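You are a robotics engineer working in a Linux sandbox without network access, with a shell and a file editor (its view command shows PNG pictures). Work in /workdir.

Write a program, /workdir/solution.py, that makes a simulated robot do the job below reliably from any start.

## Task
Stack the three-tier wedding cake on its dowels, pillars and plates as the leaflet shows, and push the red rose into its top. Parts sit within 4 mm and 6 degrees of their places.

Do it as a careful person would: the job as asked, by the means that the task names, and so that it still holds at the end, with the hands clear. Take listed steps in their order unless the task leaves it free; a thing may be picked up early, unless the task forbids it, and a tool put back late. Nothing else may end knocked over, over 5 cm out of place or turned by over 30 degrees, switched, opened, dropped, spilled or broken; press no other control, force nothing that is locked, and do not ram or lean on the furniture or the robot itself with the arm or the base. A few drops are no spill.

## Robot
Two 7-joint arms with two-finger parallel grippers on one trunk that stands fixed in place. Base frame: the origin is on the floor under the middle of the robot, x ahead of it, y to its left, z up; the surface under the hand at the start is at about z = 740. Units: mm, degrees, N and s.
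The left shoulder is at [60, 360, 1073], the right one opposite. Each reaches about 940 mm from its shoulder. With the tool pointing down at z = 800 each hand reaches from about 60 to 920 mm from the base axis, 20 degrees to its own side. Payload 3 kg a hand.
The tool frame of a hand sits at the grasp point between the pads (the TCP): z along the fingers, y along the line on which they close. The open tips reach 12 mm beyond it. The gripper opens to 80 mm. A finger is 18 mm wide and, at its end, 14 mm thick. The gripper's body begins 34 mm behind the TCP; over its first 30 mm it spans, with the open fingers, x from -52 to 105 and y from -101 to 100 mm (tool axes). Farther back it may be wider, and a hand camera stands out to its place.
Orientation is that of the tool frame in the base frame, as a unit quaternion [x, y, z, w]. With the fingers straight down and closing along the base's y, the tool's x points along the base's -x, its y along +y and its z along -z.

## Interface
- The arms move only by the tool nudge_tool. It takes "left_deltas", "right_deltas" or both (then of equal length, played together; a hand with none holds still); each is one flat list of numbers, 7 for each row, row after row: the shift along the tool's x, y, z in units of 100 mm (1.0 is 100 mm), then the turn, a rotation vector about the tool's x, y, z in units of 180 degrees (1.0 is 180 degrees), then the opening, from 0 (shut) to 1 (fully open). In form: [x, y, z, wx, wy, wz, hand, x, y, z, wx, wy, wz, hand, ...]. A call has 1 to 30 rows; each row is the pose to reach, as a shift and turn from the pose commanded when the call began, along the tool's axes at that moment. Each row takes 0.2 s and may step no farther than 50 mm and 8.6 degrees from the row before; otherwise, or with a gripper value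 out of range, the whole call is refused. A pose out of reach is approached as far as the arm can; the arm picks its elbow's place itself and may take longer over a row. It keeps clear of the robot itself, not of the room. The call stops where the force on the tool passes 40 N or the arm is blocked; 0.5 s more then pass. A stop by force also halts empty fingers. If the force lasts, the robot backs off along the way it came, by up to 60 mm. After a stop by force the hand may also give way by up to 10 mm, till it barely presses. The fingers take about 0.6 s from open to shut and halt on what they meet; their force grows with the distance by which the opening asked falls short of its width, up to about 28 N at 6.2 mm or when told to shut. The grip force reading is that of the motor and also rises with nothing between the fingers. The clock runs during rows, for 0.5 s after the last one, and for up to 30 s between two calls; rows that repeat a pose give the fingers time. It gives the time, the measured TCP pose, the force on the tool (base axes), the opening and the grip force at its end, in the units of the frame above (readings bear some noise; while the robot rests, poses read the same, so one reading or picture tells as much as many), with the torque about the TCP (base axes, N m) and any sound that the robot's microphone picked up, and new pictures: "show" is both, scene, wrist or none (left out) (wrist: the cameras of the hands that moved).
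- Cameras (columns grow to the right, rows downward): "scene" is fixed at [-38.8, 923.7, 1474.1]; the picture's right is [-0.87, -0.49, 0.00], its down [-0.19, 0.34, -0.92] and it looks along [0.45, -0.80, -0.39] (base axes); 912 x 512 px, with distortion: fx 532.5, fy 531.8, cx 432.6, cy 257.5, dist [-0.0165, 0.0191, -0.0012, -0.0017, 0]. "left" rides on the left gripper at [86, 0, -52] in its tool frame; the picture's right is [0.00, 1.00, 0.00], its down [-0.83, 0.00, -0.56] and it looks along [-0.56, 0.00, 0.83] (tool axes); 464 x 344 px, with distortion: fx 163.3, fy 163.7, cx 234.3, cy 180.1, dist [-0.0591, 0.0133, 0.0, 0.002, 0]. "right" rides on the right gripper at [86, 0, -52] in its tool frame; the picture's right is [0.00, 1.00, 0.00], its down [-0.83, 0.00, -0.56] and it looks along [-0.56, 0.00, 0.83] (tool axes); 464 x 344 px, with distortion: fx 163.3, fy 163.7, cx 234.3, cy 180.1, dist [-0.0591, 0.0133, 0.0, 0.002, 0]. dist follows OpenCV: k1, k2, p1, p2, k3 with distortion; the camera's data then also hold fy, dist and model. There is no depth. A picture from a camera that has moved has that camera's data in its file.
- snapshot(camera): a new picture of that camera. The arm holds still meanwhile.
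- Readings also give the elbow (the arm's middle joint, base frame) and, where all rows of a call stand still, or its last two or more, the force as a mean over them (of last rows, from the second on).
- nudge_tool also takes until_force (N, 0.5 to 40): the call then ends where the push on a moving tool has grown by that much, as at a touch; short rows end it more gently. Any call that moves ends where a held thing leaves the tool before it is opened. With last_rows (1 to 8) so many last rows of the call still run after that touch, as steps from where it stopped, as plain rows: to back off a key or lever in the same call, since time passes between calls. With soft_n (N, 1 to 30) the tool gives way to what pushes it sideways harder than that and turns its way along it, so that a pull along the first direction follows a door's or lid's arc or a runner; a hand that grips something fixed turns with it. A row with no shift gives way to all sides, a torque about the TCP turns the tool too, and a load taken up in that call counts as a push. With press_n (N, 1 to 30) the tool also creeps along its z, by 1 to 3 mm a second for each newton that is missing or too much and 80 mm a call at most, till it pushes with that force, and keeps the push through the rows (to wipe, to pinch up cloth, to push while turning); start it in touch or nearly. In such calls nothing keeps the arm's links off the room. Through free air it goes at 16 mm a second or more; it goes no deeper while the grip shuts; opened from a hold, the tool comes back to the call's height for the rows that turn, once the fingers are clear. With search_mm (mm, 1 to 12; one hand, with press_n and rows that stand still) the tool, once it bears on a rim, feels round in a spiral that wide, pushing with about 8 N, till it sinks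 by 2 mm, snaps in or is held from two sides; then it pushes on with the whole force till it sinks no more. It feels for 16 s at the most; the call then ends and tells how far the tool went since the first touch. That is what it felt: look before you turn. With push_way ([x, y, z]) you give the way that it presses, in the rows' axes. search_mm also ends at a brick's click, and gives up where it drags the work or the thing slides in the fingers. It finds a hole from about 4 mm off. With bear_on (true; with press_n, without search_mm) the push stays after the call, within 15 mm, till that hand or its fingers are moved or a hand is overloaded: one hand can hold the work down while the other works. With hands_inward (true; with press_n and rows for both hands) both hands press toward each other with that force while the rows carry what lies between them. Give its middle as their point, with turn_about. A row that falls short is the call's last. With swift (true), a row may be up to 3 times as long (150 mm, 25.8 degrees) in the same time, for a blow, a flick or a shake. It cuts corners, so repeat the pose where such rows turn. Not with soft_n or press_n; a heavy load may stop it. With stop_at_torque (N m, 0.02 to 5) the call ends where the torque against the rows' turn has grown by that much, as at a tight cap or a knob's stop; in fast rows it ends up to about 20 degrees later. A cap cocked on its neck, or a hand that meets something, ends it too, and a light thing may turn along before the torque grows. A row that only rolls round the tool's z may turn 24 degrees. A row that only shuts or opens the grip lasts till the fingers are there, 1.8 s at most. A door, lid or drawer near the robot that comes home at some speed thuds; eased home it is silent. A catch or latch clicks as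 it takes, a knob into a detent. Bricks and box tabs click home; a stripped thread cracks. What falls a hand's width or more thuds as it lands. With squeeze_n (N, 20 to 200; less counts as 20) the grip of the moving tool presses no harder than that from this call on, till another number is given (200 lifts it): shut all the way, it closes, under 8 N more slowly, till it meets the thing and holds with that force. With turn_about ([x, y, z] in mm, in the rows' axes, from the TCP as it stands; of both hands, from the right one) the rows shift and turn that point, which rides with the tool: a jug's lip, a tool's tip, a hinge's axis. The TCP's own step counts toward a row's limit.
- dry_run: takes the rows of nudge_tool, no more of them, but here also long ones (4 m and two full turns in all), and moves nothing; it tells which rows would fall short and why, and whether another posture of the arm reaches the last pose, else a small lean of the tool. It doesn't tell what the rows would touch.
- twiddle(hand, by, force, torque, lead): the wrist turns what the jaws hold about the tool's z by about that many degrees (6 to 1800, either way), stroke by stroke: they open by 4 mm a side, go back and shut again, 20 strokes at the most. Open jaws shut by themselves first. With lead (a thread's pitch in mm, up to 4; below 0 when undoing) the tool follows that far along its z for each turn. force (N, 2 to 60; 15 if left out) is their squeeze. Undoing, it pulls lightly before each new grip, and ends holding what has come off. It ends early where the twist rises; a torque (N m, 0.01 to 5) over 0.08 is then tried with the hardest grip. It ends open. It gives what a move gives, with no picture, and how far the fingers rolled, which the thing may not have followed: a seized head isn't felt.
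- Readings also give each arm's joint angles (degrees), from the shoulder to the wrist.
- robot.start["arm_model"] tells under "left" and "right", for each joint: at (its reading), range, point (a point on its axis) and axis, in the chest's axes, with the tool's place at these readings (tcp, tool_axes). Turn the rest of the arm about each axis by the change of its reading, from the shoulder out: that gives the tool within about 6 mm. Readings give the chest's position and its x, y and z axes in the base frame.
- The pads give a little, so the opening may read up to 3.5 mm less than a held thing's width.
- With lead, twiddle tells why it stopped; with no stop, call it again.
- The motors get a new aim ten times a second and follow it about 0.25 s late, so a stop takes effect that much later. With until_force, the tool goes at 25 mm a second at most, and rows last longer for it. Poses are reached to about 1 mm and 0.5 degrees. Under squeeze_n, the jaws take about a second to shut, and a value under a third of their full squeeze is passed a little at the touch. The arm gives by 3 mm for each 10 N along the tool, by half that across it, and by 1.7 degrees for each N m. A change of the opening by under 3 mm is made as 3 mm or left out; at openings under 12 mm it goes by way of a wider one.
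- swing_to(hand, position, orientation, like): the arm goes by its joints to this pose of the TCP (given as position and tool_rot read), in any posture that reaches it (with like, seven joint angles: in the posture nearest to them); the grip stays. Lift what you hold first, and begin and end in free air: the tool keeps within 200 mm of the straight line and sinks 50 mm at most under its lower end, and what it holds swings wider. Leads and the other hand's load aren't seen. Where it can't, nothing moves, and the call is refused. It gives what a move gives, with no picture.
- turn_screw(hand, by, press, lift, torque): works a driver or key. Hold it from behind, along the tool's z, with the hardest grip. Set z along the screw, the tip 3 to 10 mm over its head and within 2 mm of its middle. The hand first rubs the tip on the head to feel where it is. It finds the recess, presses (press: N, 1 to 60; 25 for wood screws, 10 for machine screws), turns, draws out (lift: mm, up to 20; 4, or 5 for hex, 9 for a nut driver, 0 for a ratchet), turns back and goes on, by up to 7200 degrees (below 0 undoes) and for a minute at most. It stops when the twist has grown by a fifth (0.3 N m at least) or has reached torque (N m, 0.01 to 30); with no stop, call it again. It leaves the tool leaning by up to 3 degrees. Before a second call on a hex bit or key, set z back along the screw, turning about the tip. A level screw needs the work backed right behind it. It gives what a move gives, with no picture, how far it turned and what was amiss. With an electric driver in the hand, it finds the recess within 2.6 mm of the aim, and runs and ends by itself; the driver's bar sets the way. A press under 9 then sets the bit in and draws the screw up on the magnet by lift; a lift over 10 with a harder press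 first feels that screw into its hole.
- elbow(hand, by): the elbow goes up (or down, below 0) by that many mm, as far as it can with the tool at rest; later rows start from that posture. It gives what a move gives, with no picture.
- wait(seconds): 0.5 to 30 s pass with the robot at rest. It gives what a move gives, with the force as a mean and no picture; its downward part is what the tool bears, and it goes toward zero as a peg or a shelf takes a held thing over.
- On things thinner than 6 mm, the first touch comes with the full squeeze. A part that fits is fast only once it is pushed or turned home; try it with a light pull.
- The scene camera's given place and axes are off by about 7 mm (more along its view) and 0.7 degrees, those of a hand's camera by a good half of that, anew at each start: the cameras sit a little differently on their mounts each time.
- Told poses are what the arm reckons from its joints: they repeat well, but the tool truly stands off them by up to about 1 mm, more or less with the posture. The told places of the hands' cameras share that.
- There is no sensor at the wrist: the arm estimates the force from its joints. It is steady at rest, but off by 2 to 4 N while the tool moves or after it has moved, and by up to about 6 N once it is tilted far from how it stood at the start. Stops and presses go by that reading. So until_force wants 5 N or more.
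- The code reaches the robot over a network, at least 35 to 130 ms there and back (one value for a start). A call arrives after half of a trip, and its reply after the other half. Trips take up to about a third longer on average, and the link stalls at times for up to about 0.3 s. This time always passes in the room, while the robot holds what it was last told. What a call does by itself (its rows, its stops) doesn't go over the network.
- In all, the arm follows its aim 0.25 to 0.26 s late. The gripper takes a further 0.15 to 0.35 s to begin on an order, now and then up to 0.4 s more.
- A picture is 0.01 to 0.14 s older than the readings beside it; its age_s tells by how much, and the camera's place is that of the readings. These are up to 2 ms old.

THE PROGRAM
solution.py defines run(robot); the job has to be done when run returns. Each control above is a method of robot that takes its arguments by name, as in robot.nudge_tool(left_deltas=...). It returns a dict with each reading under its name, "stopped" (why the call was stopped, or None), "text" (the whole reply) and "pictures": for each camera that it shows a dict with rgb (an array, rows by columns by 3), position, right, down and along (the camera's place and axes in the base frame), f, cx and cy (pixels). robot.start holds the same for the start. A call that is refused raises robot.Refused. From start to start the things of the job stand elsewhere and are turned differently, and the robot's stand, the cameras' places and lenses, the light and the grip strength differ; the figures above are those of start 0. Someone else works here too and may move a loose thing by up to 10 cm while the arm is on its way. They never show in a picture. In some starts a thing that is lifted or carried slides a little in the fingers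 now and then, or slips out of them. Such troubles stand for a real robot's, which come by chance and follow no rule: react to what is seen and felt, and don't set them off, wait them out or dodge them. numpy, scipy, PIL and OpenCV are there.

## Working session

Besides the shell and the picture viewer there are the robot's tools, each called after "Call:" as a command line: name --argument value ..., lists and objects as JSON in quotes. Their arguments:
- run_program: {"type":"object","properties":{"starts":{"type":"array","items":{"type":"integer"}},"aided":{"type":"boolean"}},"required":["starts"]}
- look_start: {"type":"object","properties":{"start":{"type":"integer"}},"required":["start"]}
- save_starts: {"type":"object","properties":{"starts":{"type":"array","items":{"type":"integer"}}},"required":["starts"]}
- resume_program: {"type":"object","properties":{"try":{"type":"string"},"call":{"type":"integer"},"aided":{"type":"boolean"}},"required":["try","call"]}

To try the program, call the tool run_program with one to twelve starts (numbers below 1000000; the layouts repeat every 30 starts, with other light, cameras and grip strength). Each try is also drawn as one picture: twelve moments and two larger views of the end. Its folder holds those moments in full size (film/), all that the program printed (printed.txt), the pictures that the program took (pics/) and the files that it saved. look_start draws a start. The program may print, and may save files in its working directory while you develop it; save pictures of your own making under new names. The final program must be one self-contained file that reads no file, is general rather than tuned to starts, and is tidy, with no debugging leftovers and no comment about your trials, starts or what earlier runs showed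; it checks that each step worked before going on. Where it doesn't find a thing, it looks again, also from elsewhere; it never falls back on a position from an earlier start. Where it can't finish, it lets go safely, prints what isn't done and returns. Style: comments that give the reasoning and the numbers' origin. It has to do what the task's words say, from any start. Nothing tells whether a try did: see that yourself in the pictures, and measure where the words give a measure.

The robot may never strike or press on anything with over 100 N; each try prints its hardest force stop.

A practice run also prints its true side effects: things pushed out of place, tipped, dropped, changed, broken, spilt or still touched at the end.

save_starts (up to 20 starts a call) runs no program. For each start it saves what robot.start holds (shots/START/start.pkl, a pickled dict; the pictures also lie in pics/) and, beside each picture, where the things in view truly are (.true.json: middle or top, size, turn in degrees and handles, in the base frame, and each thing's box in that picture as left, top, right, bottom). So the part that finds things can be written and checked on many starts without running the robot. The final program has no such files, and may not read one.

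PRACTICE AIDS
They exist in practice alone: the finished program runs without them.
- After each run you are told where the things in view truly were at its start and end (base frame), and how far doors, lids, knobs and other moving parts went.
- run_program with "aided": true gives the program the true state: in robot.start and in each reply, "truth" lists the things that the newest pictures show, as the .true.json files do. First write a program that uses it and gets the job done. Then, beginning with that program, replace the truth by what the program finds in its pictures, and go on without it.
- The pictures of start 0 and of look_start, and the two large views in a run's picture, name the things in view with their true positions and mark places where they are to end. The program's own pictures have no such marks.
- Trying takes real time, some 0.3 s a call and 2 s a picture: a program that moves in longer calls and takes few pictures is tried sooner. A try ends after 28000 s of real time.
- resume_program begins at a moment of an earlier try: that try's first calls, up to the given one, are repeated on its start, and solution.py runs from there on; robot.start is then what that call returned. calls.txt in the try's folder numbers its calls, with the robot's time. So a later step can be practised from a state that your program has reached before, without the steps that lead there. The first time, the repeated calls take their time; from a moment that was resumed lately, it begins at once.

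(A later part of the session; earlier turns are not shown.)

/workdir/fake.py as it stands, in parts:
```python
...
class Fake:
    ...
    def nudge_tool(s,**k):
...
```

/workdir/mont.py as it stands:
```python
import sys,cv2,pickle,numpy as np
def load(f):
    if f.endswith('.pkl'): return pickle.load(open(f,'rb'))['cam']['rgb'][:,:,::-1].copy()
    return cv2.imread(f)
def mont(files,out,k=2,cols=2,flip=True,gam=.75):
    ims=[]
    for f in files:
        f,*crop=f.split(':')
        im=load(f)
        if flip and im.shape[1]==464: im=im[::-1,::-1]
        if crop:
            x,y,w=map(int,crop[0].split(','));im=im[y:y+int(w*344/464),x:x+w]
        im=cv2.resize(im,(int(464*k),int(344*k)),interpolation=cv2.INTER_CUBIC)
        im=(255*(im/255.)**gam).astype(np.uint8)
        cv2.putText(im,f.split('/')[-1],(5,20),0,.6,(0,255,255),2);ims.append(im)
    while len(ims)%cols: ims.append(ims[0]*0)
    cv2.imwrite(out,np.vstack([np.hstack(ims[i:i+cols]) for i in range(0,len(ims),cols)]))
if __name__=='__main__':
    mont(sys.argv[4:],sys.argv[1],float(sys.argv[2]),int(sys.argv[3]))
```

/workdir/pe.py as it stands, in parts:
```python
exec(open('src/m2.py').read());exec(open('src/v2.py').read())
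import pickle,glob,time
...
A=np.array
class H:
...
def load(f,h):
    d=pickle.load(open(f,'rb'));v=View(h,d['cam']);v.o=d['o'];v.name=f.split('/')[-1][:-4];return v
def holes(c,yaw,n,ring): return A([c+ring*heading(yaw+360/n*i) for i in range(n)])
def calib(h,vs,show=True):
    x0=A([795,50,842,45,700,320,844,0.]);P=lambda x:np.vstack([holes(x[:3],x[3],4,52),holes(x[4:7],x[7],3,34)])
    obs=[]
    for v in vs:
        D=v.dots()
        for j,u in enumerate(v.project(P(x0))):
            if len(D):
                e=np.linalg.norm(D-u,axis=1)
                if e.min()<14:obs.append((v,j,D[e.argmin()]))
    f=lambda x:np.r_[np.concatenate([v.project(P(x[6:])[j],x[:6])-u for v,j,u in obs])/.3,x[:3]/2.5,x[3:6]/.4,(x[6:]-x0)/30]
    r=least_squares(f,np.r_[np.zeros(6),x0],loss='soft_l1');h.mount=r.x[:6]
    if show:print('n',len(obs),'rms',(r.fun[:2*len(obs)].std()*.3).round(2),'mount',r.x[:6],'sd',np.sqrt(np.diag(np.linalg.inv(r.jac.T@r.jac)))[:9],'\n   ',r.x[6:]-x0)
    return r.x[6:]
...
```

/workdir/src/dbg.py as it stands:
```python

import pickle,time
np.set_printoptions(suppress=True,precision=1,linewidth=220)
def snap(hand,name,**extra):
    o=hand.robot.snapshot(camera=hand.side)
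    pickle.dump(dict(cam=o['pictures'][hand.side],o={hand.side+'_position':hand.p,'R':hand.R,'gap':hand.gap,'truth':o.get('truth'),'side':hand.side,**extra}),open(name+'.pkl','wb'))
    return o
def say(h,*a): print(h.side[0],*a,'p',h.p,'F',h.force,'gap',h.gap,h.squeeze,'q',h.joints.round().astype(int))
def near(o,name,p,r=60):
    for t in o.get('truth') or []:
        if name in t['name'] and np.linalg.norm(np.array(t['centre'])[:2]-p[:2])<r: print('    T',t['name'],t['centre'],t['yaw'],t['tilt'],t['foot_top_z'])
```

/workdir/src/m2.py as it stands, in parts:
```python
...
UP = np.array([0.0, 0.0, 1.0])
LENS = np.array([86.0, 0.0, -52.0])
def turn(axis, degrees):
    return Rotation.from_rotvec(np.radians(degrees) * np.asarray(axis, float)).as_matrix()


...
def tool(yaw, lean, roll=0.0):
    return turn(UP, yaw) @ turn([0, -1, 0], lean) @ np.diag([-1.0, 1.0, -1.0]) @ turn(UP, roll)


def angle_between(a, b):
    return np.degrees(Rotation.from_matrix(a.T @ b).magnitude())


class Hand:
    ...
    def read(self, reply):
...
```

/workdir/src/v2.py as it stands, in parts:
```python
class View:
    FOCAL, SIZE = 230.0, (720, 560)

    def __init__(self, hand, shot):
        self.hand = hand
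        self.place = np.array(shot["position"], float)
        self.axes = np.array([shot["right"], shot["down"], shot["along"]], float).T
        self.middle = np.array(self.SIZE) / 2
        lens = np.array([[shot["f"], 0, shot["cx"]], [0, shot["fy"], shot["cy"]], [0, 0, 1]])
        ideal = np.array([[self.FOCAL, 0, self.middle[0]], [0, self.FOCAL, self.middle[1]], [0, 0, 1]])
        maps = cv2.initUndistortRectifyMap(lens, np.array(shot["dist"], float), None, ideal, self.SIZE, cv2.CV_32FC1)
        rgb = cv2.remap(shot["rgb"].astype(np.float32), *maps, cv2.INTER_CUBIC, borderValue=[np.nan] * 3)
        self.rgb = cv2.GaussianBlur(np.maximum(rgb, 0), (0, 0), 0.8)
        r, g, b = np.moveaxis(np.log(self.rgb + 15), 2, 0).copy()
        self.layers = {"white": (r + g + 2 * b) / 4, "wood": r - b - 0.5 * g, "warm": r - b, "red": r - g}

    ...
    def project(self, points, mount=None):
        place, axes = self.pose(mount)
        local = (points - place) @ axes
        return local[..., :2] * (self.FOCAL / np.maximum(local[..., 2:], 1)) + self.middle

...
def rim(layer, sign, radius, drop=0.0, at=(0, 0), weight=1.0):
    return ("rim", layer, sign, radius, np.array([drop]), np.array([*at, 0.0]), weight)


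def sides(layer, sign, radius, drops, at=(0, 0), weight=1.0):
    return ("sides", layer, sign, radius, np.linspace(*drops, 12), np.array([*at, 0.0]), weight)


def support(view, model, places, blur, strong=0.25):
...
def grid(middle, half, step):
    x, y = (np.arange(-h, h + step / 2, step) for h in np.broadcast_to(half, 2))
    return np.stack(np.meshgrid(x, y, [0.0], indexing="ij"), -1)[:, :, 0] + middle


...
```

View /workdir/v/a.png

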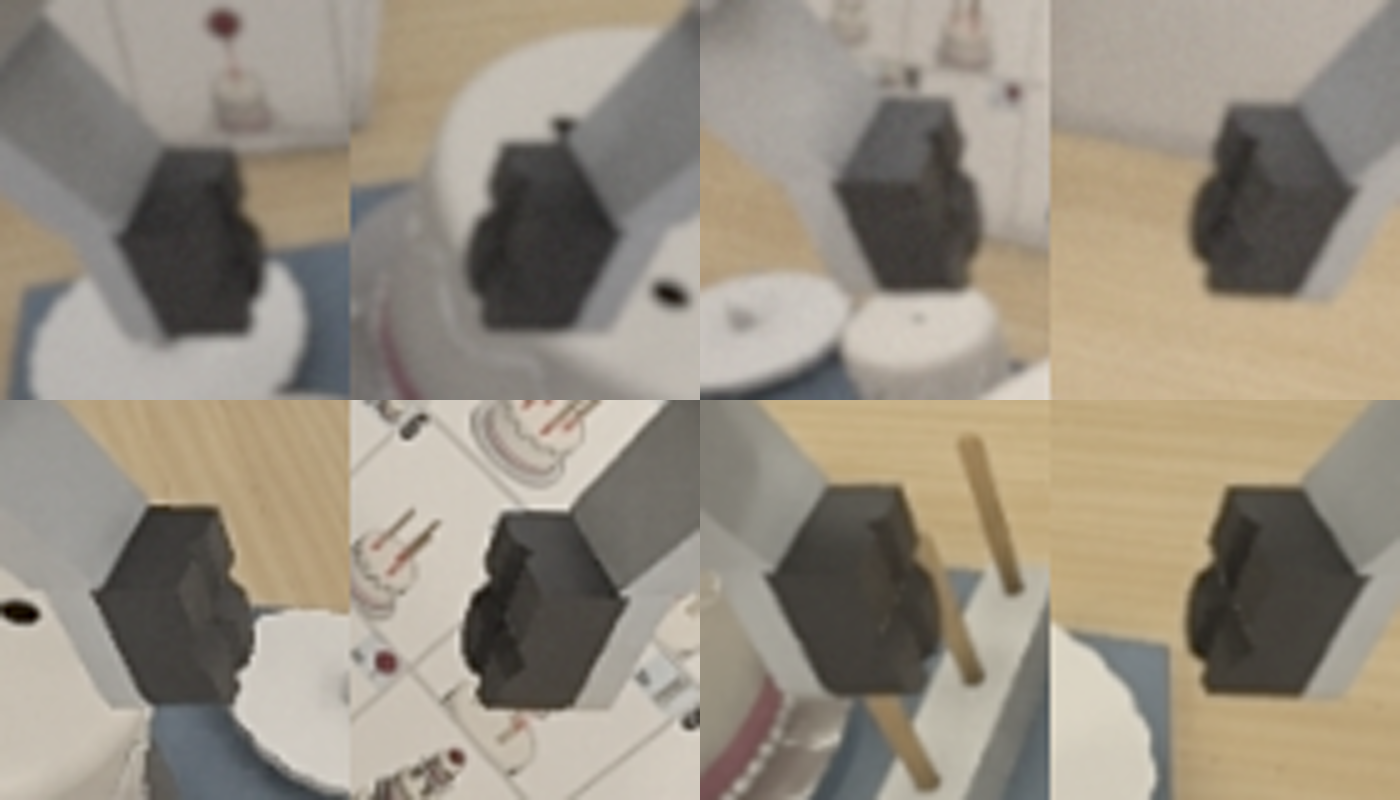

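```bash
cd /workdir; cat > tmp.py <<'E'
exec(open('pe.py').read().split("if __name__")[0])
from scipy.optimize import minimize
AX=A([[0,-.8269,-.5623],[1,0,0],[0,-.5623,.8269]])
def toolpts(v,P): # tool frame -> base, through the told camera
    return v.place+((P-[86.5,0,-51.4])@AX)@v.axes.T
def padscore(vs,d,side,off=(0,0),strong=1.0):
    hx,yi,yo,z0,z1=d;V=A([[-hx,yi,z0],[-hx,yo,z0],[hx,yo,z0],[hx,yo,z1],[hx,yi,z1]])*[1,side,1];t=0
    for v in vs:
        U=v.project(toolpts(v,V))+off;c=U.mean(0)
        for a,b in zip(U,U[1:]):
            n=A([a[1]-b[1],b[0]-a[0]]);n*=np.sign(n@(a-c))/np.linalg.norm(n);P=a+np.linspace(.2,.8,6)[:,None]*(b-a)
            g=lambda Q:map_coordinates(v.lin,Q.T[::-1],order=1)
            t+=(g(P+1.2*n)-g(P-1.2*n)).mean()
    return t/len(vs)/4
def fitd(vs):
    for v in vs:v.lin=np.nan_to_num(v.rgb.mean(2))
    out=[]
    for side in(-1,1):
        best=max(((padscore(vs,[9,41,49,-9,11],side,(a,b)),a,b) for a in range(-6,7,2) for b in range(-6,7,2)))
        r=minimize(lambda o:-padscore(vs,D0,side,o),best[1:],method='Nelder-Mead',options=dict(initial_simplex=A(best[1:])+A([[0,0],[1,0],[0,1.]])));out+=[r.x,-r.fun]
    return out
D0=[9,41,49,-9,11]
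for D,pat in(('004_start3','l?'),('004_start3','r?'),('003_start0','l*'),('003_start0','r?')):
    h=H();vs=[load(f,h) for f in sorted(glob.glob(f'runs/{D}/{pat}.pkl'))];calib(h,vs)
    sd='left' if pat[0]=='l' else 'right'
    T=A([Rotation.from_quat(v.o[sd+'_tool_rot']).as_matrix().T@(v.place-v.o[sd+'_position']) for v in vs]);print('   told',T.mean(0),T.std(0))
    for v in vs:v.lin=np.nan_to_num(v.rgb.mean(2))
    best=min((minimize(lambda d:-padscore(vs,d,1)-padscore(vs,d,-1),x,method='Nelder-Mead',options=dict(initial_simplex=x+np.vstack([np.zeros(5),np.eye(5)]))) for x in A([D0,[8,40,48,-8,10],[9,40,50,-10,12]],float)),key=lambda r:r.fun)
    print('   pad',best.x,best.fun)
E
python3 tmp.py
```

```text
n 31 rms 0.23 mount [ 3.42  1.55 -0.2   0.33 -0.27  0.08] sd [0.14 0.22 0.31 0.07 0.03 0.03 0.11 0.11 0.39] 
    [ 0.51 -0.93 -0.84 -0.06  0.74 -0.97 -0.75  0.01]
   told [ 86.16   0.14 -51.12] [0.52 0.74 0.25]
   pad [ 9.49 45.04 48.77 -4.37  9.3 ] -72.92988586425781
n 17 rms 0.15 mount [ 2.63  1.83  1.72 -0.29  0.16  0.37] sd [0.29 0.44 0.61 0.13 0.07 0.06 0.31 0.22 0.74] 
    [-1.27 -0.12 -0.06  0.06 -1.53  0.25  0.24  0.15]
   told [ 86.25   0.18 -51.33] [0.59 0.38 0.12]
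   pad [ 9.46 43.81 48.79 -4.93  8.97] -80.32734680175781
n 6 rms 0.06 mount [ 0.19 -3.    0.29 -0.24  0.02  0.45] sd [ 2.49  1.87  2.49  0.22  0.34  0.2  14.27 14.64  4.03] 
    [-1.82 -3.    1.83 -0.79  0.96 -3.9   2.2  -0.31]
   told [ 86.37  -0.62 -51.37] [0.31 0.18 0.21]
   pad [ 9.24 43.78 45.84 -7.63  6.84] -56.789100646972656
n 1 rms 0.0 mount [-0.02 -0.03  0.04  0.01 -0.01 -0.  ] sd [ 2.5   2.5   2.5   0.4   0.4   0.4  23.2  24.98 13.37] 
    [ 1.94  2.54  6.92 -0.4   0.    0.    0.    0.  ]
   told [ 86.65  -0.47 -51.41] [0.15 0.07 0.27]
   pad [ 10.01  48.6   50.67 -11.43  10.89] -78.20283508300781
```

```bash
cd /workdir; cat > ex7.py <<'E'
A=np.array
def run(robot):
    np.set_printoptions(precision=2)
    h=Hand(robot,'right');cp,cR=h.p.copy(),h.R.copy();AX=A([[0,-.8269,-.5623],[1,0,0],[0,-.5623,.8269]])
    log=open('log.txt','w')
    def go(p,R,hold,pic=True):
        nonlocal cp,cR
        n=max(1,int(np.ceil(max(np.linalg.norm(p-cp)/45,angle_between(cR,R)/7.5))));sp=Rotation.from_matrix(cR.T@R).as_rotvec();rows=[]
        for s in list(np.arange(1,n+1)/n)+[1]*hold: rows+=[*(s*cR.T@(p-cp)/100),*(s*sp/np.pi),1]
        o=robot.nudge_tool(right_deltas=[float(v) for v in rows],show='wrist');cp,cR=p,R;h.read(o);c=o['pictures']['right']
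        cam=A(c['position']);Rc=A([c['right'],c['down'],c['along']]).T@AX.T
        print(n,hold,'meas-cmd',h.p-cp,np.degrees(Rotation.from_matrix(h.R@cR.T).as_rotvec()),'camTCP-cmd',cam-Rc@A([86.5,0,-51.4])-cp,np.degrees(Rotation.from_matrix(Rc@cR.T).as_rotvec()),file=log)
    for p,R in (([700,-200,950],tool(10,30)),([830,20,980],tool(30,30)),([630,-200,930],tool(-10,20))):
        p=A(p,float);go(p,R,0);go(p,R,0);go(p,R,3);go(p-20*UP,R,2);go(p-20*UP,R,2);go(p-22*UP,R,2);go(p-22*UP+[1,0,0],R,2)
E
cat src/m2.py src/dbg.py ex7.py > solution.py
```

```text
(no output)
```

Call:
run_program --starts '[6]'

```text
start 6: the program ran to its end; ended at 29 s after 21 calls; force stops 0; side effects: none; picture: runs/024_start6/film.png
truly, at the start (base frame, mm): bottom cake tier middle [795.0, 50.0, 796.0], turned -90.0 degrees; long cake dowel middle [630.0, -115.0, 814.0], turned -90.0 degrees; long cake pillar middle [697.0, -115.0, 780.0], turned -90.0 degrees; long cake dowel middle [630.0, -163.0, 814.0], turned -90.0 degrees; long cake pillar middle [697.0, -177.0, 780.0], turned -90.0 degrees; long cake dowel middle [630.0, -211.0, 814.0], turned -90.0 degrees; long cake pillar middle [697.0, -239.0, 780.0], turned -90.0 degrees; long cake dowel middle [630.0, -259.0, 814.0], turned -90.0 degrees; long cake pillar middle [697.0, -301.0, 780.0], turned -90.0 degrees; large separator plate middle [830.0, -255.0, 765.0], turned -90.0 degrees; middle cake tier middle [700.0, 320.0, 808.0], turned -90.0 degrees; short cake dowel middle [780.0, -115.0, 797.0], turned -90.0 degrees; short cake pillar middle [630.0, 110.0, 772.0], turned -90.0 degrees; short cake dowel middle [830.0, -115.0, 797.0], turned -90.0 degrees; short cake pillar middle [630.0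, 50.0, 772.0], turned -90.0 degrees; short cake dowel middle [880.0, -115.0, 797.0], turned -90.0 degrees
truly, at the end (base frame, mm): bottom cake tier middle [795.0, 50.0, 796.0], turned -90.0 degrees; long cake dowel middle [630.0, -115.0, 814.0], turned -90.0 degrees; long cake pillar middle [697.0, -115.0, 780.0], turned -90.0 degrees; long cake dowel middle [630.0, -163.0, 814.0], turned -90.0 degrees; long cake pillar middle [697.0, -177.0, 780.0], turned -90.0 degrees; long cake dowel middle [630.0, -211.0, 814.0], turned -90.0 degrees; long cake pillar middle [697.0, -239.0, 780.0], turned -90.0 degrees; long cake dowel middle [630.0, -259.0, 814.0], turned -90.0 degrees; long cake pillar middle [697.0, -301.0, 780.0], turned -90.0 degrees; large separator plate middle [830.0, -255.0, 765.0], turned -90.0 degrees; middle cake tier middle [700.0, 320.0, 808.0], turned -90.0 degrees; short cake dowel middle [780.0, -115.0, 797.0], turned -90.0 degrees; short cake pillar middle [630.0, 110.0, 772.0], turned -90.0 degrees; short cake dowel middle [830.0, -115.0, 797.0], turned -90.0 degrees; short cake pillar middle [630.0, 50.0, 772.0], turned -90.0 degrees; short cake dowel middle [880.0, -115.0, 797.0], turned -90.0 degrees
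```

```bash
cd /workdir; cat runs/024*/log.txt
```

```text
7 0 meas-cmd [ 0.  -0.1  0. ] [-0.11  0.33  0.07] camTCP-cmd [-0.92  0.07 -0.21] [-0.18  0.23  0.  ]
1 0 meas-cmd [-0.2 -0.1 -0.4] [-0.11  0.22  0.07] camTCP-cmd [-1.03  0.09 -0.52] [-0.13  0.07  0.01]
1 3 meas-cmd [-0.2 -0.1 -0.3] [-0.11  0.22  0.07] camTCP-cmd [-1.03  0.08 -0.41] [-0.13  0.06  0.01]
1 2 meas-cmd [-0.1  0.1  0.4] [-0.11  0.22  0.07] camTCP-cmd [-0.74  0.13  0.26] [-0.14  0.02  0.03]
1 2 meas-cmd [-0.2  0.1  0.4] [-0.11  0.22  0.07] camTCP-cmd [-0.83  0.02  0.25] [-0.14  0.03  0.03]
1 2 meas-cmd [-0.1  0.   0.4] [-0.11  0.22  0.07] camTCP-cmd [-0.73 -0.02 -0.08] [-0.13  0.04  0.01]
1 2 meas-cmd [-0.2  0.3  0.4] [-0.11  0.22  0.07] camTCP-cmd [-0.73  0.41  0.31] [-0.13  0.05  0.02]
6 0 meas-cmd [0.4 0.5 0.4] [-0.03  0.11  0.01] camTCP-cmd [-0.65  0.49  0.39] [-0.01 -0.04 -0.01]
1 0 meas-cmd [0.2 0.1 0. ] [ 0.03  0.01 -0.11] camTCP-cmd [-0.81  0.11  0.04] [ 0.04 -0.11 -0.06]
1 3 meas-cmd [0.2 0.  0.1] [ 0.03  0.01 -0.11] camTCP-cmd [-0.8   0.01  0.04] [ 0.04 -0.11 -0.07]
1 2 meas-cmd [ 0.4 -0.2  0.5] [ 0.03  0.01 -0.11] camTCP-cmd [-0.4   0.    0.24] [ 0.05 -0.11 -0.07]
1 2 meas-cmd [ 0.4 -0.2  0.4] [ 0.03  0.01 -0.11] camTCP-cmd [-0.5   0.    0.24] [ 0.05 -0.1  -0.07]
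1 2 meas-cmd [ 0.5 -0.3  0.3] [ 0.03  0.01 -0.11] camTCP-cmd [-0.5  -0.12  0.19] [ 0.   -0.1  -0.08]
1 2 meas-cmd [0.2 0.2 0.2] [ 0.03  0.01 -0.11] camTCP-cmd [-0.71  0.31  0.14] [ 0.03 -0.12 -0.06]
7 0 meas-cmd [0.  0.4 0.2] [-0.01  0.11  0.21] camTCP-cmd [-0.46  0.42 -0.05] [ 0.05 -0.05  0.22]
1 0 meas-cmd [0.  0.5 0.2] [-0.01  0.11  0.21] camTCP-cmd [-0.45  0.53 -0.15] [ 0.05 -0.05  0.23]
1 3 meas-cmd [0.  0.4 0.2] [-0.01  0.11  0.21] camTCP-cmd [-0.45  0.53 -0.05] [ 0.05 -0.05  0.22]
1 2 meas-cmd [0.1 0.2 0.3] [-0.01  0.11  0.21] camTCP-cmd [-0.66  0.53  0.05] [ 0.04 -0.05  0.22]
1 2 meas-cmd [0.1 0.2 0.3] [-0.01  0.11  0.21] camTCP-cmd [-0.66  0.52  0.05] [ 0.05 -0.05  0.22]
1 2 meas-cmd [0.2 0.3 0.3] [-0.01  0.11  0.21] camTCP-cmd [-0.57  0.5   0.25] [ 0.05 -0.05  0.21]
1 2 meas-cmd [ 0.4 -0.2  0.3] [-0.01  0.11  0.21] camTCP-cmd [-0.17 -0.11  0.43] [ 0.05 -0.04  0.2 ]
```

```bash
cd /workdir; ls runs/013_start3 runs/014_start3 | tr '\n' ' '; python3 mont.py v/a.png 1.5 2 runs/014_start3/Po.pkl runs/014_start3/Po.pkl:140,50,180 runs/014_start3/Pe.pkl runs/004_start3/s1.pkl:150,70,160
```

```text
runs/013_start3: Ml0.pkl Ml1.pkl Ml2.pkl Ml3.pkl Ml4.pkl Ml5.pkl Ml6.pkl Mr0.pkl Mr1.pkl Mr3.pkl Mr6.pkl Pa.pkl Pb.pkl Pc.pkl Pe.pkl Po.pkl Pp.pkl Pq.pkl Pr.pkl Ps.pkl calls.txt film film.png pics printed.txt solution.py  runs/014_start3: Ml2.pkl Ml3.pkl Ml4.pkl Ml5.pkl Ml6.pkl Ml7.pkl Ml8.pkl Ml90.pkl Ml91.pkl Ml92.pkl Ml93.pkl Ml94.pkl Ml95.pkl Ml96.pkl Mr7.pkl Mr9.pkl Pa.pkl Pb.pkl Pc.pkl Pe.pkl Po.pkl Pq.pkl Pr.pkl Ps.pkl calls.txt film film.png pics printed.txt solution.py 
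```

View /workdir/v/a.png

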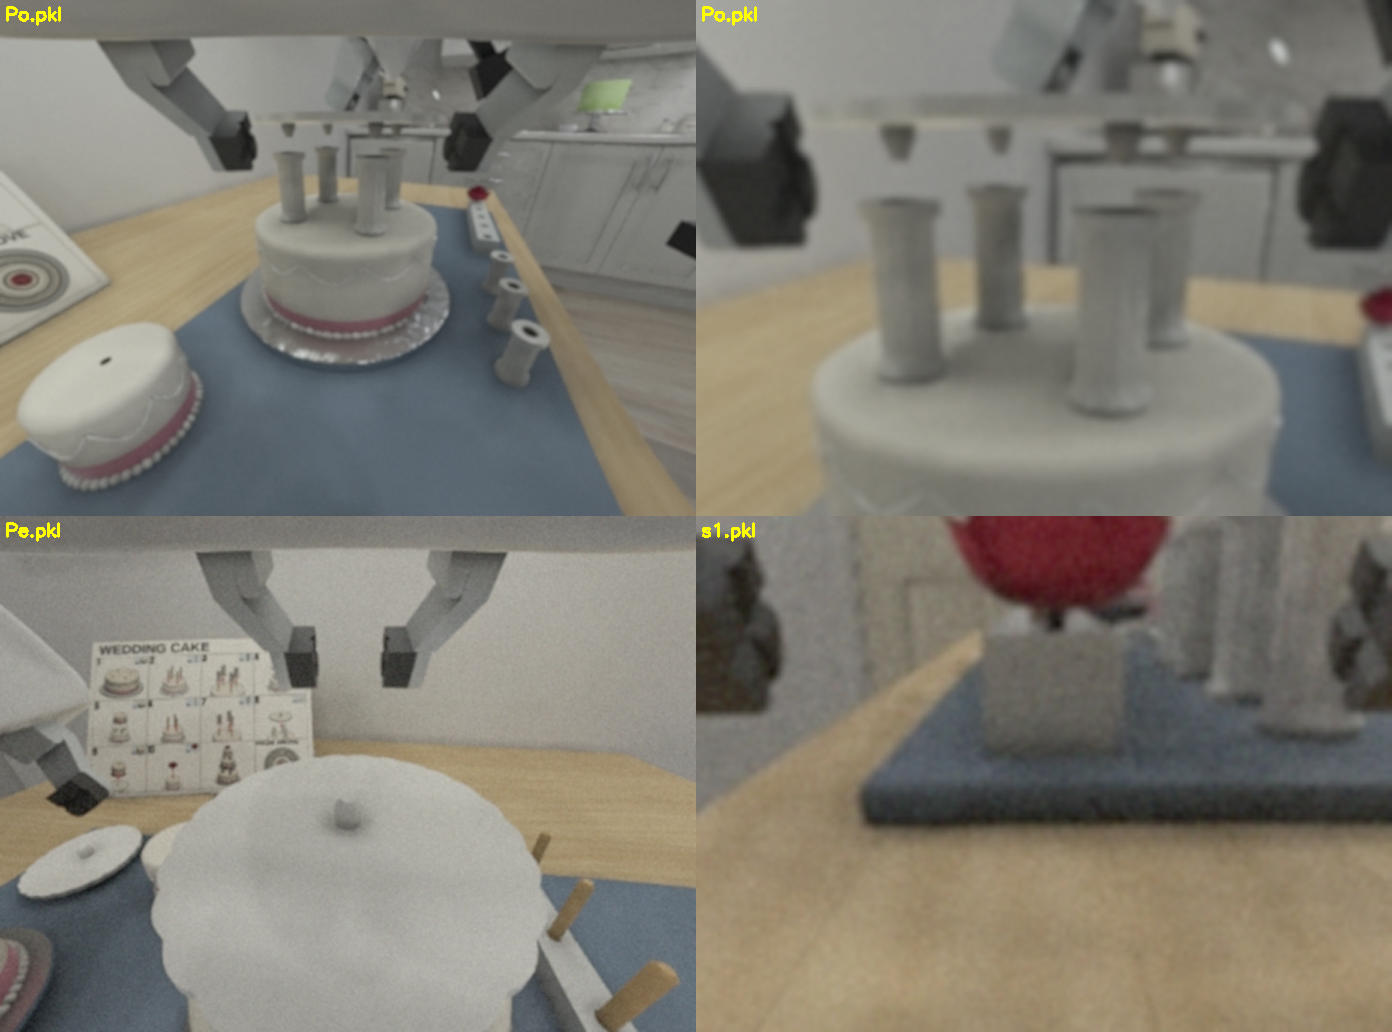

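```bash
cd /workdir; python3 - <<'E'
s=open('src/v2.py').read()
s=s.replace('''        self.place = np.array(shot["position"], float)
        self.axes = np.array([shot["right"], shot["down"], shot["along"]], float).T
''','''        self.axes = np.array([shot["right"], shot["down"], shot["along"]], float).T
        self.tcp, self.tool = hand.p, self.axes @ LENS_AXES.T
        self.place = self.tcp + self.tool @ LENS
''').replace("class View:",'''LENS_AXES = turn([0, -1, 0], 34.21) @ turn(UP, 90)
PAD = np.array([[-9.5, 44.0, -4.6], [-9.5, 48.8, -4.6], [9.5, 48.8, -4.6], [9.5, 48.8, 9.1], [9.5, 44.0, 9.1]])


class View:''')
s+='''

def pad_marks(views):
    grey = np.nan_to_num(np.mean([view.rgb.mean(2) for view in views], 0))
    view, marks = views[0], []
    shifts = grid(0, 24, 0.25)[..., :2].reshape(-1, 1, 2)
    for side in (-1, 1):
        corners = view.tcp + PAD * [1, side, 1] @ view.tool.T
        seen = view.project(corners)
        contrast = 0
        for a, b in zip(seen, seen[1:]):
            out = np.array([a[1] - b[1], b[0] - a[0]]) / np.linalg.norm(b - a)
            out *= np.sign(out @ (a - seen.mean(0)))
            along = shifts + np.linspace(a, b, 8)[1:-1]
            contrast += (map_coordinates(grey, (along + 1.2 * out).T[::-1], order=1) - map_coordinates(grey, (along - 1.2 * out).T[::-1], order=1)).mean(0)
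        middle = corners.mean(0)
        marks.append((view, middle, view.project(middle) + shifts[np.argmax(contrast), 0]))
    return marks
'''
open('src/v2.py','w').write(s)
s=open('pe.py').read().split("if __name__")[0]
s=s.replace("d=pickle.load(open(f,'rb'));v=View","d=pickle.load(open(f,'rb'));h.p=A([x for k,x in d['o'].items() if k.endswith('t_position') and (not 'left_position' in d['o'] or not 'right_position' in d['o'] or k[0]==('r' if f.split('/')[-1][0] in 'rs' else 'l'))][0],float);v=View")
s=s.replace("def calib(h,vs,show=True):","def calib(h,vs,show=True,pads=True):\n    h.mount=np.zeros(6);marks=pad_marks(vs) if pads else []")
s=s.replace("for v,j,u in obs])/.3,","for v,j,u in obs]+[v.project(p,x[:6])-u for v,p,u in marks])/.3,")
open('pe.py','w').write(s)
E
cat > tmp.py <<'E'
exec(open('pe.py').read())
print(LENS_AXES.T)
for D,pat in(('004_start3','l?'),('004_start3','r?')):
    h=H();vs=[load(f,h) for f in sorted(glob.glob(f'runs/{D}/{pat}.pkl'))];calib(h,vs,pads=False)
    print('pad resid',[u-v.project(p) for v,p,u in pad_marks(vs)]);calib(h,vs)
for s in(1,2,4,5):
    D=f'runs/023_start{s}/';r,l=H(),H()
    for h,n in((l,'l'),(r,'r')):
        vs=[load(D+f'S{n}{i}.pkl',h) for i in range(3)];print(s,n,end=' ');calib(h,vs)
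o=[]
for s in range(30):
    st=pickle.load(open(f'shots/{s}/start.pkl','rb'))
    for sd in('left','right'):
        h=H();h.p=A(st[sd+'_position']);v=View(h,st['pictures'][sd]);o.append(np.ravel([u-v.project(p) for v,p,u in pad_marks([v])]))
o=A(o);print(o.mean(0),o.std(0),abs(o).max(0),(o[:,0]-o[:,2]).std(),(o[:,1]-o[:,3]).std())
E
time python3 tmp.py
```

```text
[[ 0.    1.    0.  ]
 [-0.83  0.   -0.56]
 [-0.56  0.    0.83]]
n 31 rms 0.13 mount [ 3.54  1.11 -0.03  0.36 -0.28  0.09] sd [0.12 0.2  0.28 0.06 0.03 0.03 0.09 0.1  0.35] 
    [-0.02 -0.36 -0.57 -0.07  0.16 -0.27 -0.31 -0.02]
pad resid [array([0.5, 0. ]), array([-0.25,  0.25])]
n 31 rms 0.14 mount [ 3.51  1.02 -0.11  0.32 -0.27  0.09] sd [0.1  0.15 0.12 0.05 0.03 0.03 0.08 0.09 0.18] 
    [-0.03 -0.34 -0.46 -0.07  0.15 -0.25 -0.24 -0.01]
n 17 rms 0.26 mount [ 2.51  0.75  2.4  -0.37  0.19  0.41] sd [0.31 0.51 0.72 0.14 0.07 0.08 0.37 0.25 0.85] 
    [-0.47  0.61 -0.19  0.02 -0.77  0.41  0.75  0.24]
pad resid [array([ 1., -1.]), array([0., 0.])]
n 17 rms 0.27 mount [ 2.47  1.07  2.35 -0.28  0.21  0.38] sd [0.14 0.23 0.12 0.08 0.04 0.05 0.12 0.12 0.21] 
    [-0.54  0.58 -0.16  0.05 -0.94  0.41  0.71  0.24]
1 l n 11 rms 0.08 mount [ 1.99  3.43 -4.11 -0.27  0.59  0.4 ] sd [0.24 0.27 0.17 0.1  0.09 0.05 0.33 0.15 0.31] 
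    [-0.55 -0.16  0.05 -0.01 -0.38 -0.25  0.29 -0.02]
1 r n 10 rms 0.06 mount [ 1.62  2.18 -0.41  0.03  0.21  0.53] sd [0.23 0.29 0.2  0.17 0.1  0.06 0.57 0.27 0.65] 
    [ 0.68 -1.13 -0.37 -0.14  1.29 -1.22 -0.63 -0.25]
2 l n 14 rms 0.08 mount [-1.37 -0.72 -3.48 -0.33  0.09  0.54] sd [0.2  0.22 0.16 0.08 0.07 0.04 0.29 0.12 0.3 ] 
    [-0.44 -0.06 -0.35 -0.13 -0.1  -0.12  0.11 -0.04]
2 r n 8 rms 0.08 mount [ 5.9  -0.87 -2.16 -0.24 -0.14 -0.1 ] sd [0.24 0.31 0.21 0.18 0.1  0.06 0.57 0.27 0.68] 
    [-0.39 -0.84 -0.6  -0.14  0.    0.    0.    0.  ]
4 l n 14 rms 0.12 mount [ 2.1   0.86 -0.96 -0.21 -0.13 -0.08] sd [0.19 0.23 0.15 0.08 0.07 0.04 0.27 0.12 0.29] 
    [-0.24 -1.6  -0.8  -0.1  -0.04 -1.71 -0.88 -0.09]
4 r n 10 rms 0.06 mount [ 0.85  4.83  2.98 -0.03 -0.17  0.21] sd [0.22 0.28 0.18 0.16 0.1  0.05 0.55 0.26 0.64] 
    [ 0.63 -0.49 -0.82 -0.09  0.94 -0.19 -0.9  -0.15]
5 l n 14 rms 0.09 mount [-1.36 -2.79 -1.66 -0.48  0.83 -0.11] sd [0.21 0.23 0.17 0.08 0.07 0.04 0.29 0.13 0.3 ] 
    [ 0.24 -0.65 -0.03 -0.03  0.06 -0.82  0.6   0.06]
5 r n 10 rms 0.09 mount [ 1.47  1.59  5.88 -0.11  0.42 -0.12] sd [0.22 0.29 0.18 0.17 0.1  0.06 0.56 0.26 0.64] 
    [ 0.64  0.07 -1.56 -0.03  0.39 -1.52 -0.53 -0.1 ]
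[-3.05  0.91  0.6   1.2 ] [9.9  8.65 8.96 8.97] [24.   24.   23.75 24.  ] 14.095965734918625 2.1274332474186406
real	0m38.446s
user	0m35.264s
sys	0m0.659s
```

```bash
cd /workdir; python3 - <<'E'
s=open('src/v2.py').read()
a=s.index('def pad_marks')
s=s[:a]+'''def pad_marks(views):
    greys = np.nan_to_num([view.rgb.mean(2) for view in views])
    grey, patchy = greys.mean(0), cv2.blur(greys.max(0), (23, 35))
    view, marks = views[0], []
    for side in (-1, 1):
        corners = view.tcp + PAD * [1, side, 1] @ view.tool.T
        seen, middle = view.project(corners), corners.mean(0)
        shifts = grid(0, 28, 1.0)[..., :2].reshape(-1, 2)
        darkest = shifts[np.argmin(map_coordinates(patchy, (shifts + view.project(middle)).T[::-1], order=1))]
        shifts = darkest + grid(0, 8, 0.2)[..., :2].reshape(-1, 1, 2)
        contrast = 0
        for a, b in zip(seen, seen[1:]):
            out = np.array([a[1] - b[1], b[0] - a[0]]) / np.linalg.norm(b - a)
            out *= np.sign(out @ (a - seen.mean(0)))
            along = shifts + np.linspace(a, b, 8)[1:-1]
            contrast += sum(way * map_coordinates(grey, (along + 1.2 * way * out).T[::-1], order=1) for way in (-1, 1)).mean(0)
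        marks.append((view, middle, view.project(middle) + shifts[np.argmax(contrast), 0]))
    return marks
'''
open('src/v2.py','w').write(s)
E
cat > kinds.py <<'E'
M={'D':(874,[sides("wood",1,6,(3,38),weight=1.5),sides("wood",1,6,(40,92))]),
   'd':(840,[sides("wood",1,4.5,(3,58))]),
   'L':(810,[rim("white",1,14),rim("white",-1,6.9),sides("warm",1,11.5,(10,50))]),
   'l':(795,[rim("white",1,11.5),rim("white",-1,5.4),sides("warm",1,9.3,(8,38))]),
   'P':(780,[rim("white",1,81,14),sides("white",-1,6.5,(4,12),weight=.5)]),
   'p':(780,[rim("white",1,53.5,14),sides("white",-1,6.5,(4,12),weight=.5)]),
   't':(804,[rim("white",1,32,2),rim("white",-1,2.5)]),
   'r':(811,[rim("red",1,21,10)])}
TRUE={'D':[(630,-115-48*i) for i in range(4)],'L':[(697,-115-62*i) for i in range(4)],'d':[(780+50*i,-115) for i in range(3)],'l':[(630,110-60*i) for i in range(3)],'P':[(830,-255)],'p':[(860,375)],'t':[(865,240)],'r':[(631,-314)]}
def detect(vs,k,n):
    z,m=M[k];G=grid(A([750,0,z]),(210,480),3.0);P=G.reshape(-1,3).astype(np.float32)
    S=np.sort([support(v,m,P,2.5) for v in vs],0)[-3:].mean(0).reshape(G.shape[:2])
    pk=np.argwhere(S==maximum_filter(S,11));pk=pk[np.argsort(-S[tuple(pk.T)])][:n]
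    return [(G[tuple(i)],S[tuple(i)]) for i in pk]
E
cat > tmp.py <<'E'
exec(open('pe.py').read());exec(open('kinds.py').read())
o=[]
for s in range(30):
    st=pickle.load(open(f'shots/{s}/start.pkl','rb'))
    for sd in('left','right'):
        h=H();h.p=A(st[sd+'_position']);v=View(h,st['pictures'][sd]);o.append(np.ravel([u-v.project(p) for v,p,u in pad_marks([v])]))
o=A(o);print(o.mean(0),o.std(0),abs(o).max(0),(o[:,0]-o[:,2]).std(),(o[:,1]-o[:,3]).std())
for s in(1,5):
    D=f'runs/023_start{s}/';r,l=H(),H();V=[]
    for h,n in((l,'l'),(r,'r')):
        vs=[load(D+f'S{n}{i}.pkl',h) for i in range(3)];calib(h,vs,False);V+=vs
    for k in M:
        t=time.time();d=detect(V,k,len(TRUE[k])+2)
        print(k,'%.1fs'%(time.time()-t),*['%s%.2f'%('ok ' if min(np.linalg.norm(p[:2]-TRUE[k],axis=1))<5 else str(p[:2].astype(int)),sc) for p,sc in d],sep=' | ')
E
time python3 tmp.py
```

```text
[ 3.51 -4.3  -5.75 -4.75] [8.04 8.74 6.85 9.42] [21.  22.6 21.  25. ] 9.438055355256662 6.268850683250382
D | 3.6s | [ 633 -108]0.52 | [ 780 -117]0.45 | [ 828 -117]0.44 | ok 0.43 | [ 879 -117]0.39 | ok 0.37
d | 1.9s | ok 0.96 | ok 0.95 | ok 0.92 | [ 633 -162]0.56 | [ 630 -105]0.54
L | 3.7s | ok 0.75 | ok 0.75 | ok 0.73 | ok 0.60 | [630  30]0.28 | [633  -6]0.27
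l | 3.9s | ok 0.84 | ok 0.80 | ok 0.59 | [ 699 -123]0.25 | [636 -99]0.20
P | 4.6s | ok 0.57 | [ 747 -228]0.23 | [ 627 -216]0.21
p | 4.4s | ok 0.50 | [ 705 -141]0.25 | [ 831 -255]0.20
t | 2.7s | ok 0.55 | [ 699 -117]0.39 | [ 699 -177]0.25
r | 1.6s | ok 0.39 | [ 696 -240]0.10 | [ 699 -180]0.10
D | 3.2s | [ 771 -114]0.43 | [ 825 -111]0.43 | ok 0.42 | [ 876 -114]0.39 | [ 627 -207]0.39 | [ 627 -159]0.36
d | 1.5s | [ 780 -120]0.91 | [ 825 -111]0.85 | ok 0.83 | [ 627 -117]0.44 | [ 696 -111]0.43
L | 2.9s | ok 0.61 | ok 0.59 | ok 0.58 | ok 0.56 | [630  -9]0.25 | [762 -96]0.23
l | 2.5s | ok 0.57 | [624  51]0.50 | ok 0.33 | [ 696 -111]0.22 | [ 708 -147]0.17
P | 3.9s | ok 0.61 | [ 750 -210]0.23 | [ 702 -138]0.20
p | 4.4s | ok 0.57 | [ 699 -138]0.22 | [ 783 -123]0.21
t | 2.8s | ok 0.53 | [ 693 -237]0.29 | [ 696 -111]0.27
r | 1.8s | ok 0.31 | [ 627 -198]0.11 | [ 696 -174]0.09
real	0m59.668s
user	0m56.011s
sys	0m5.871s
```

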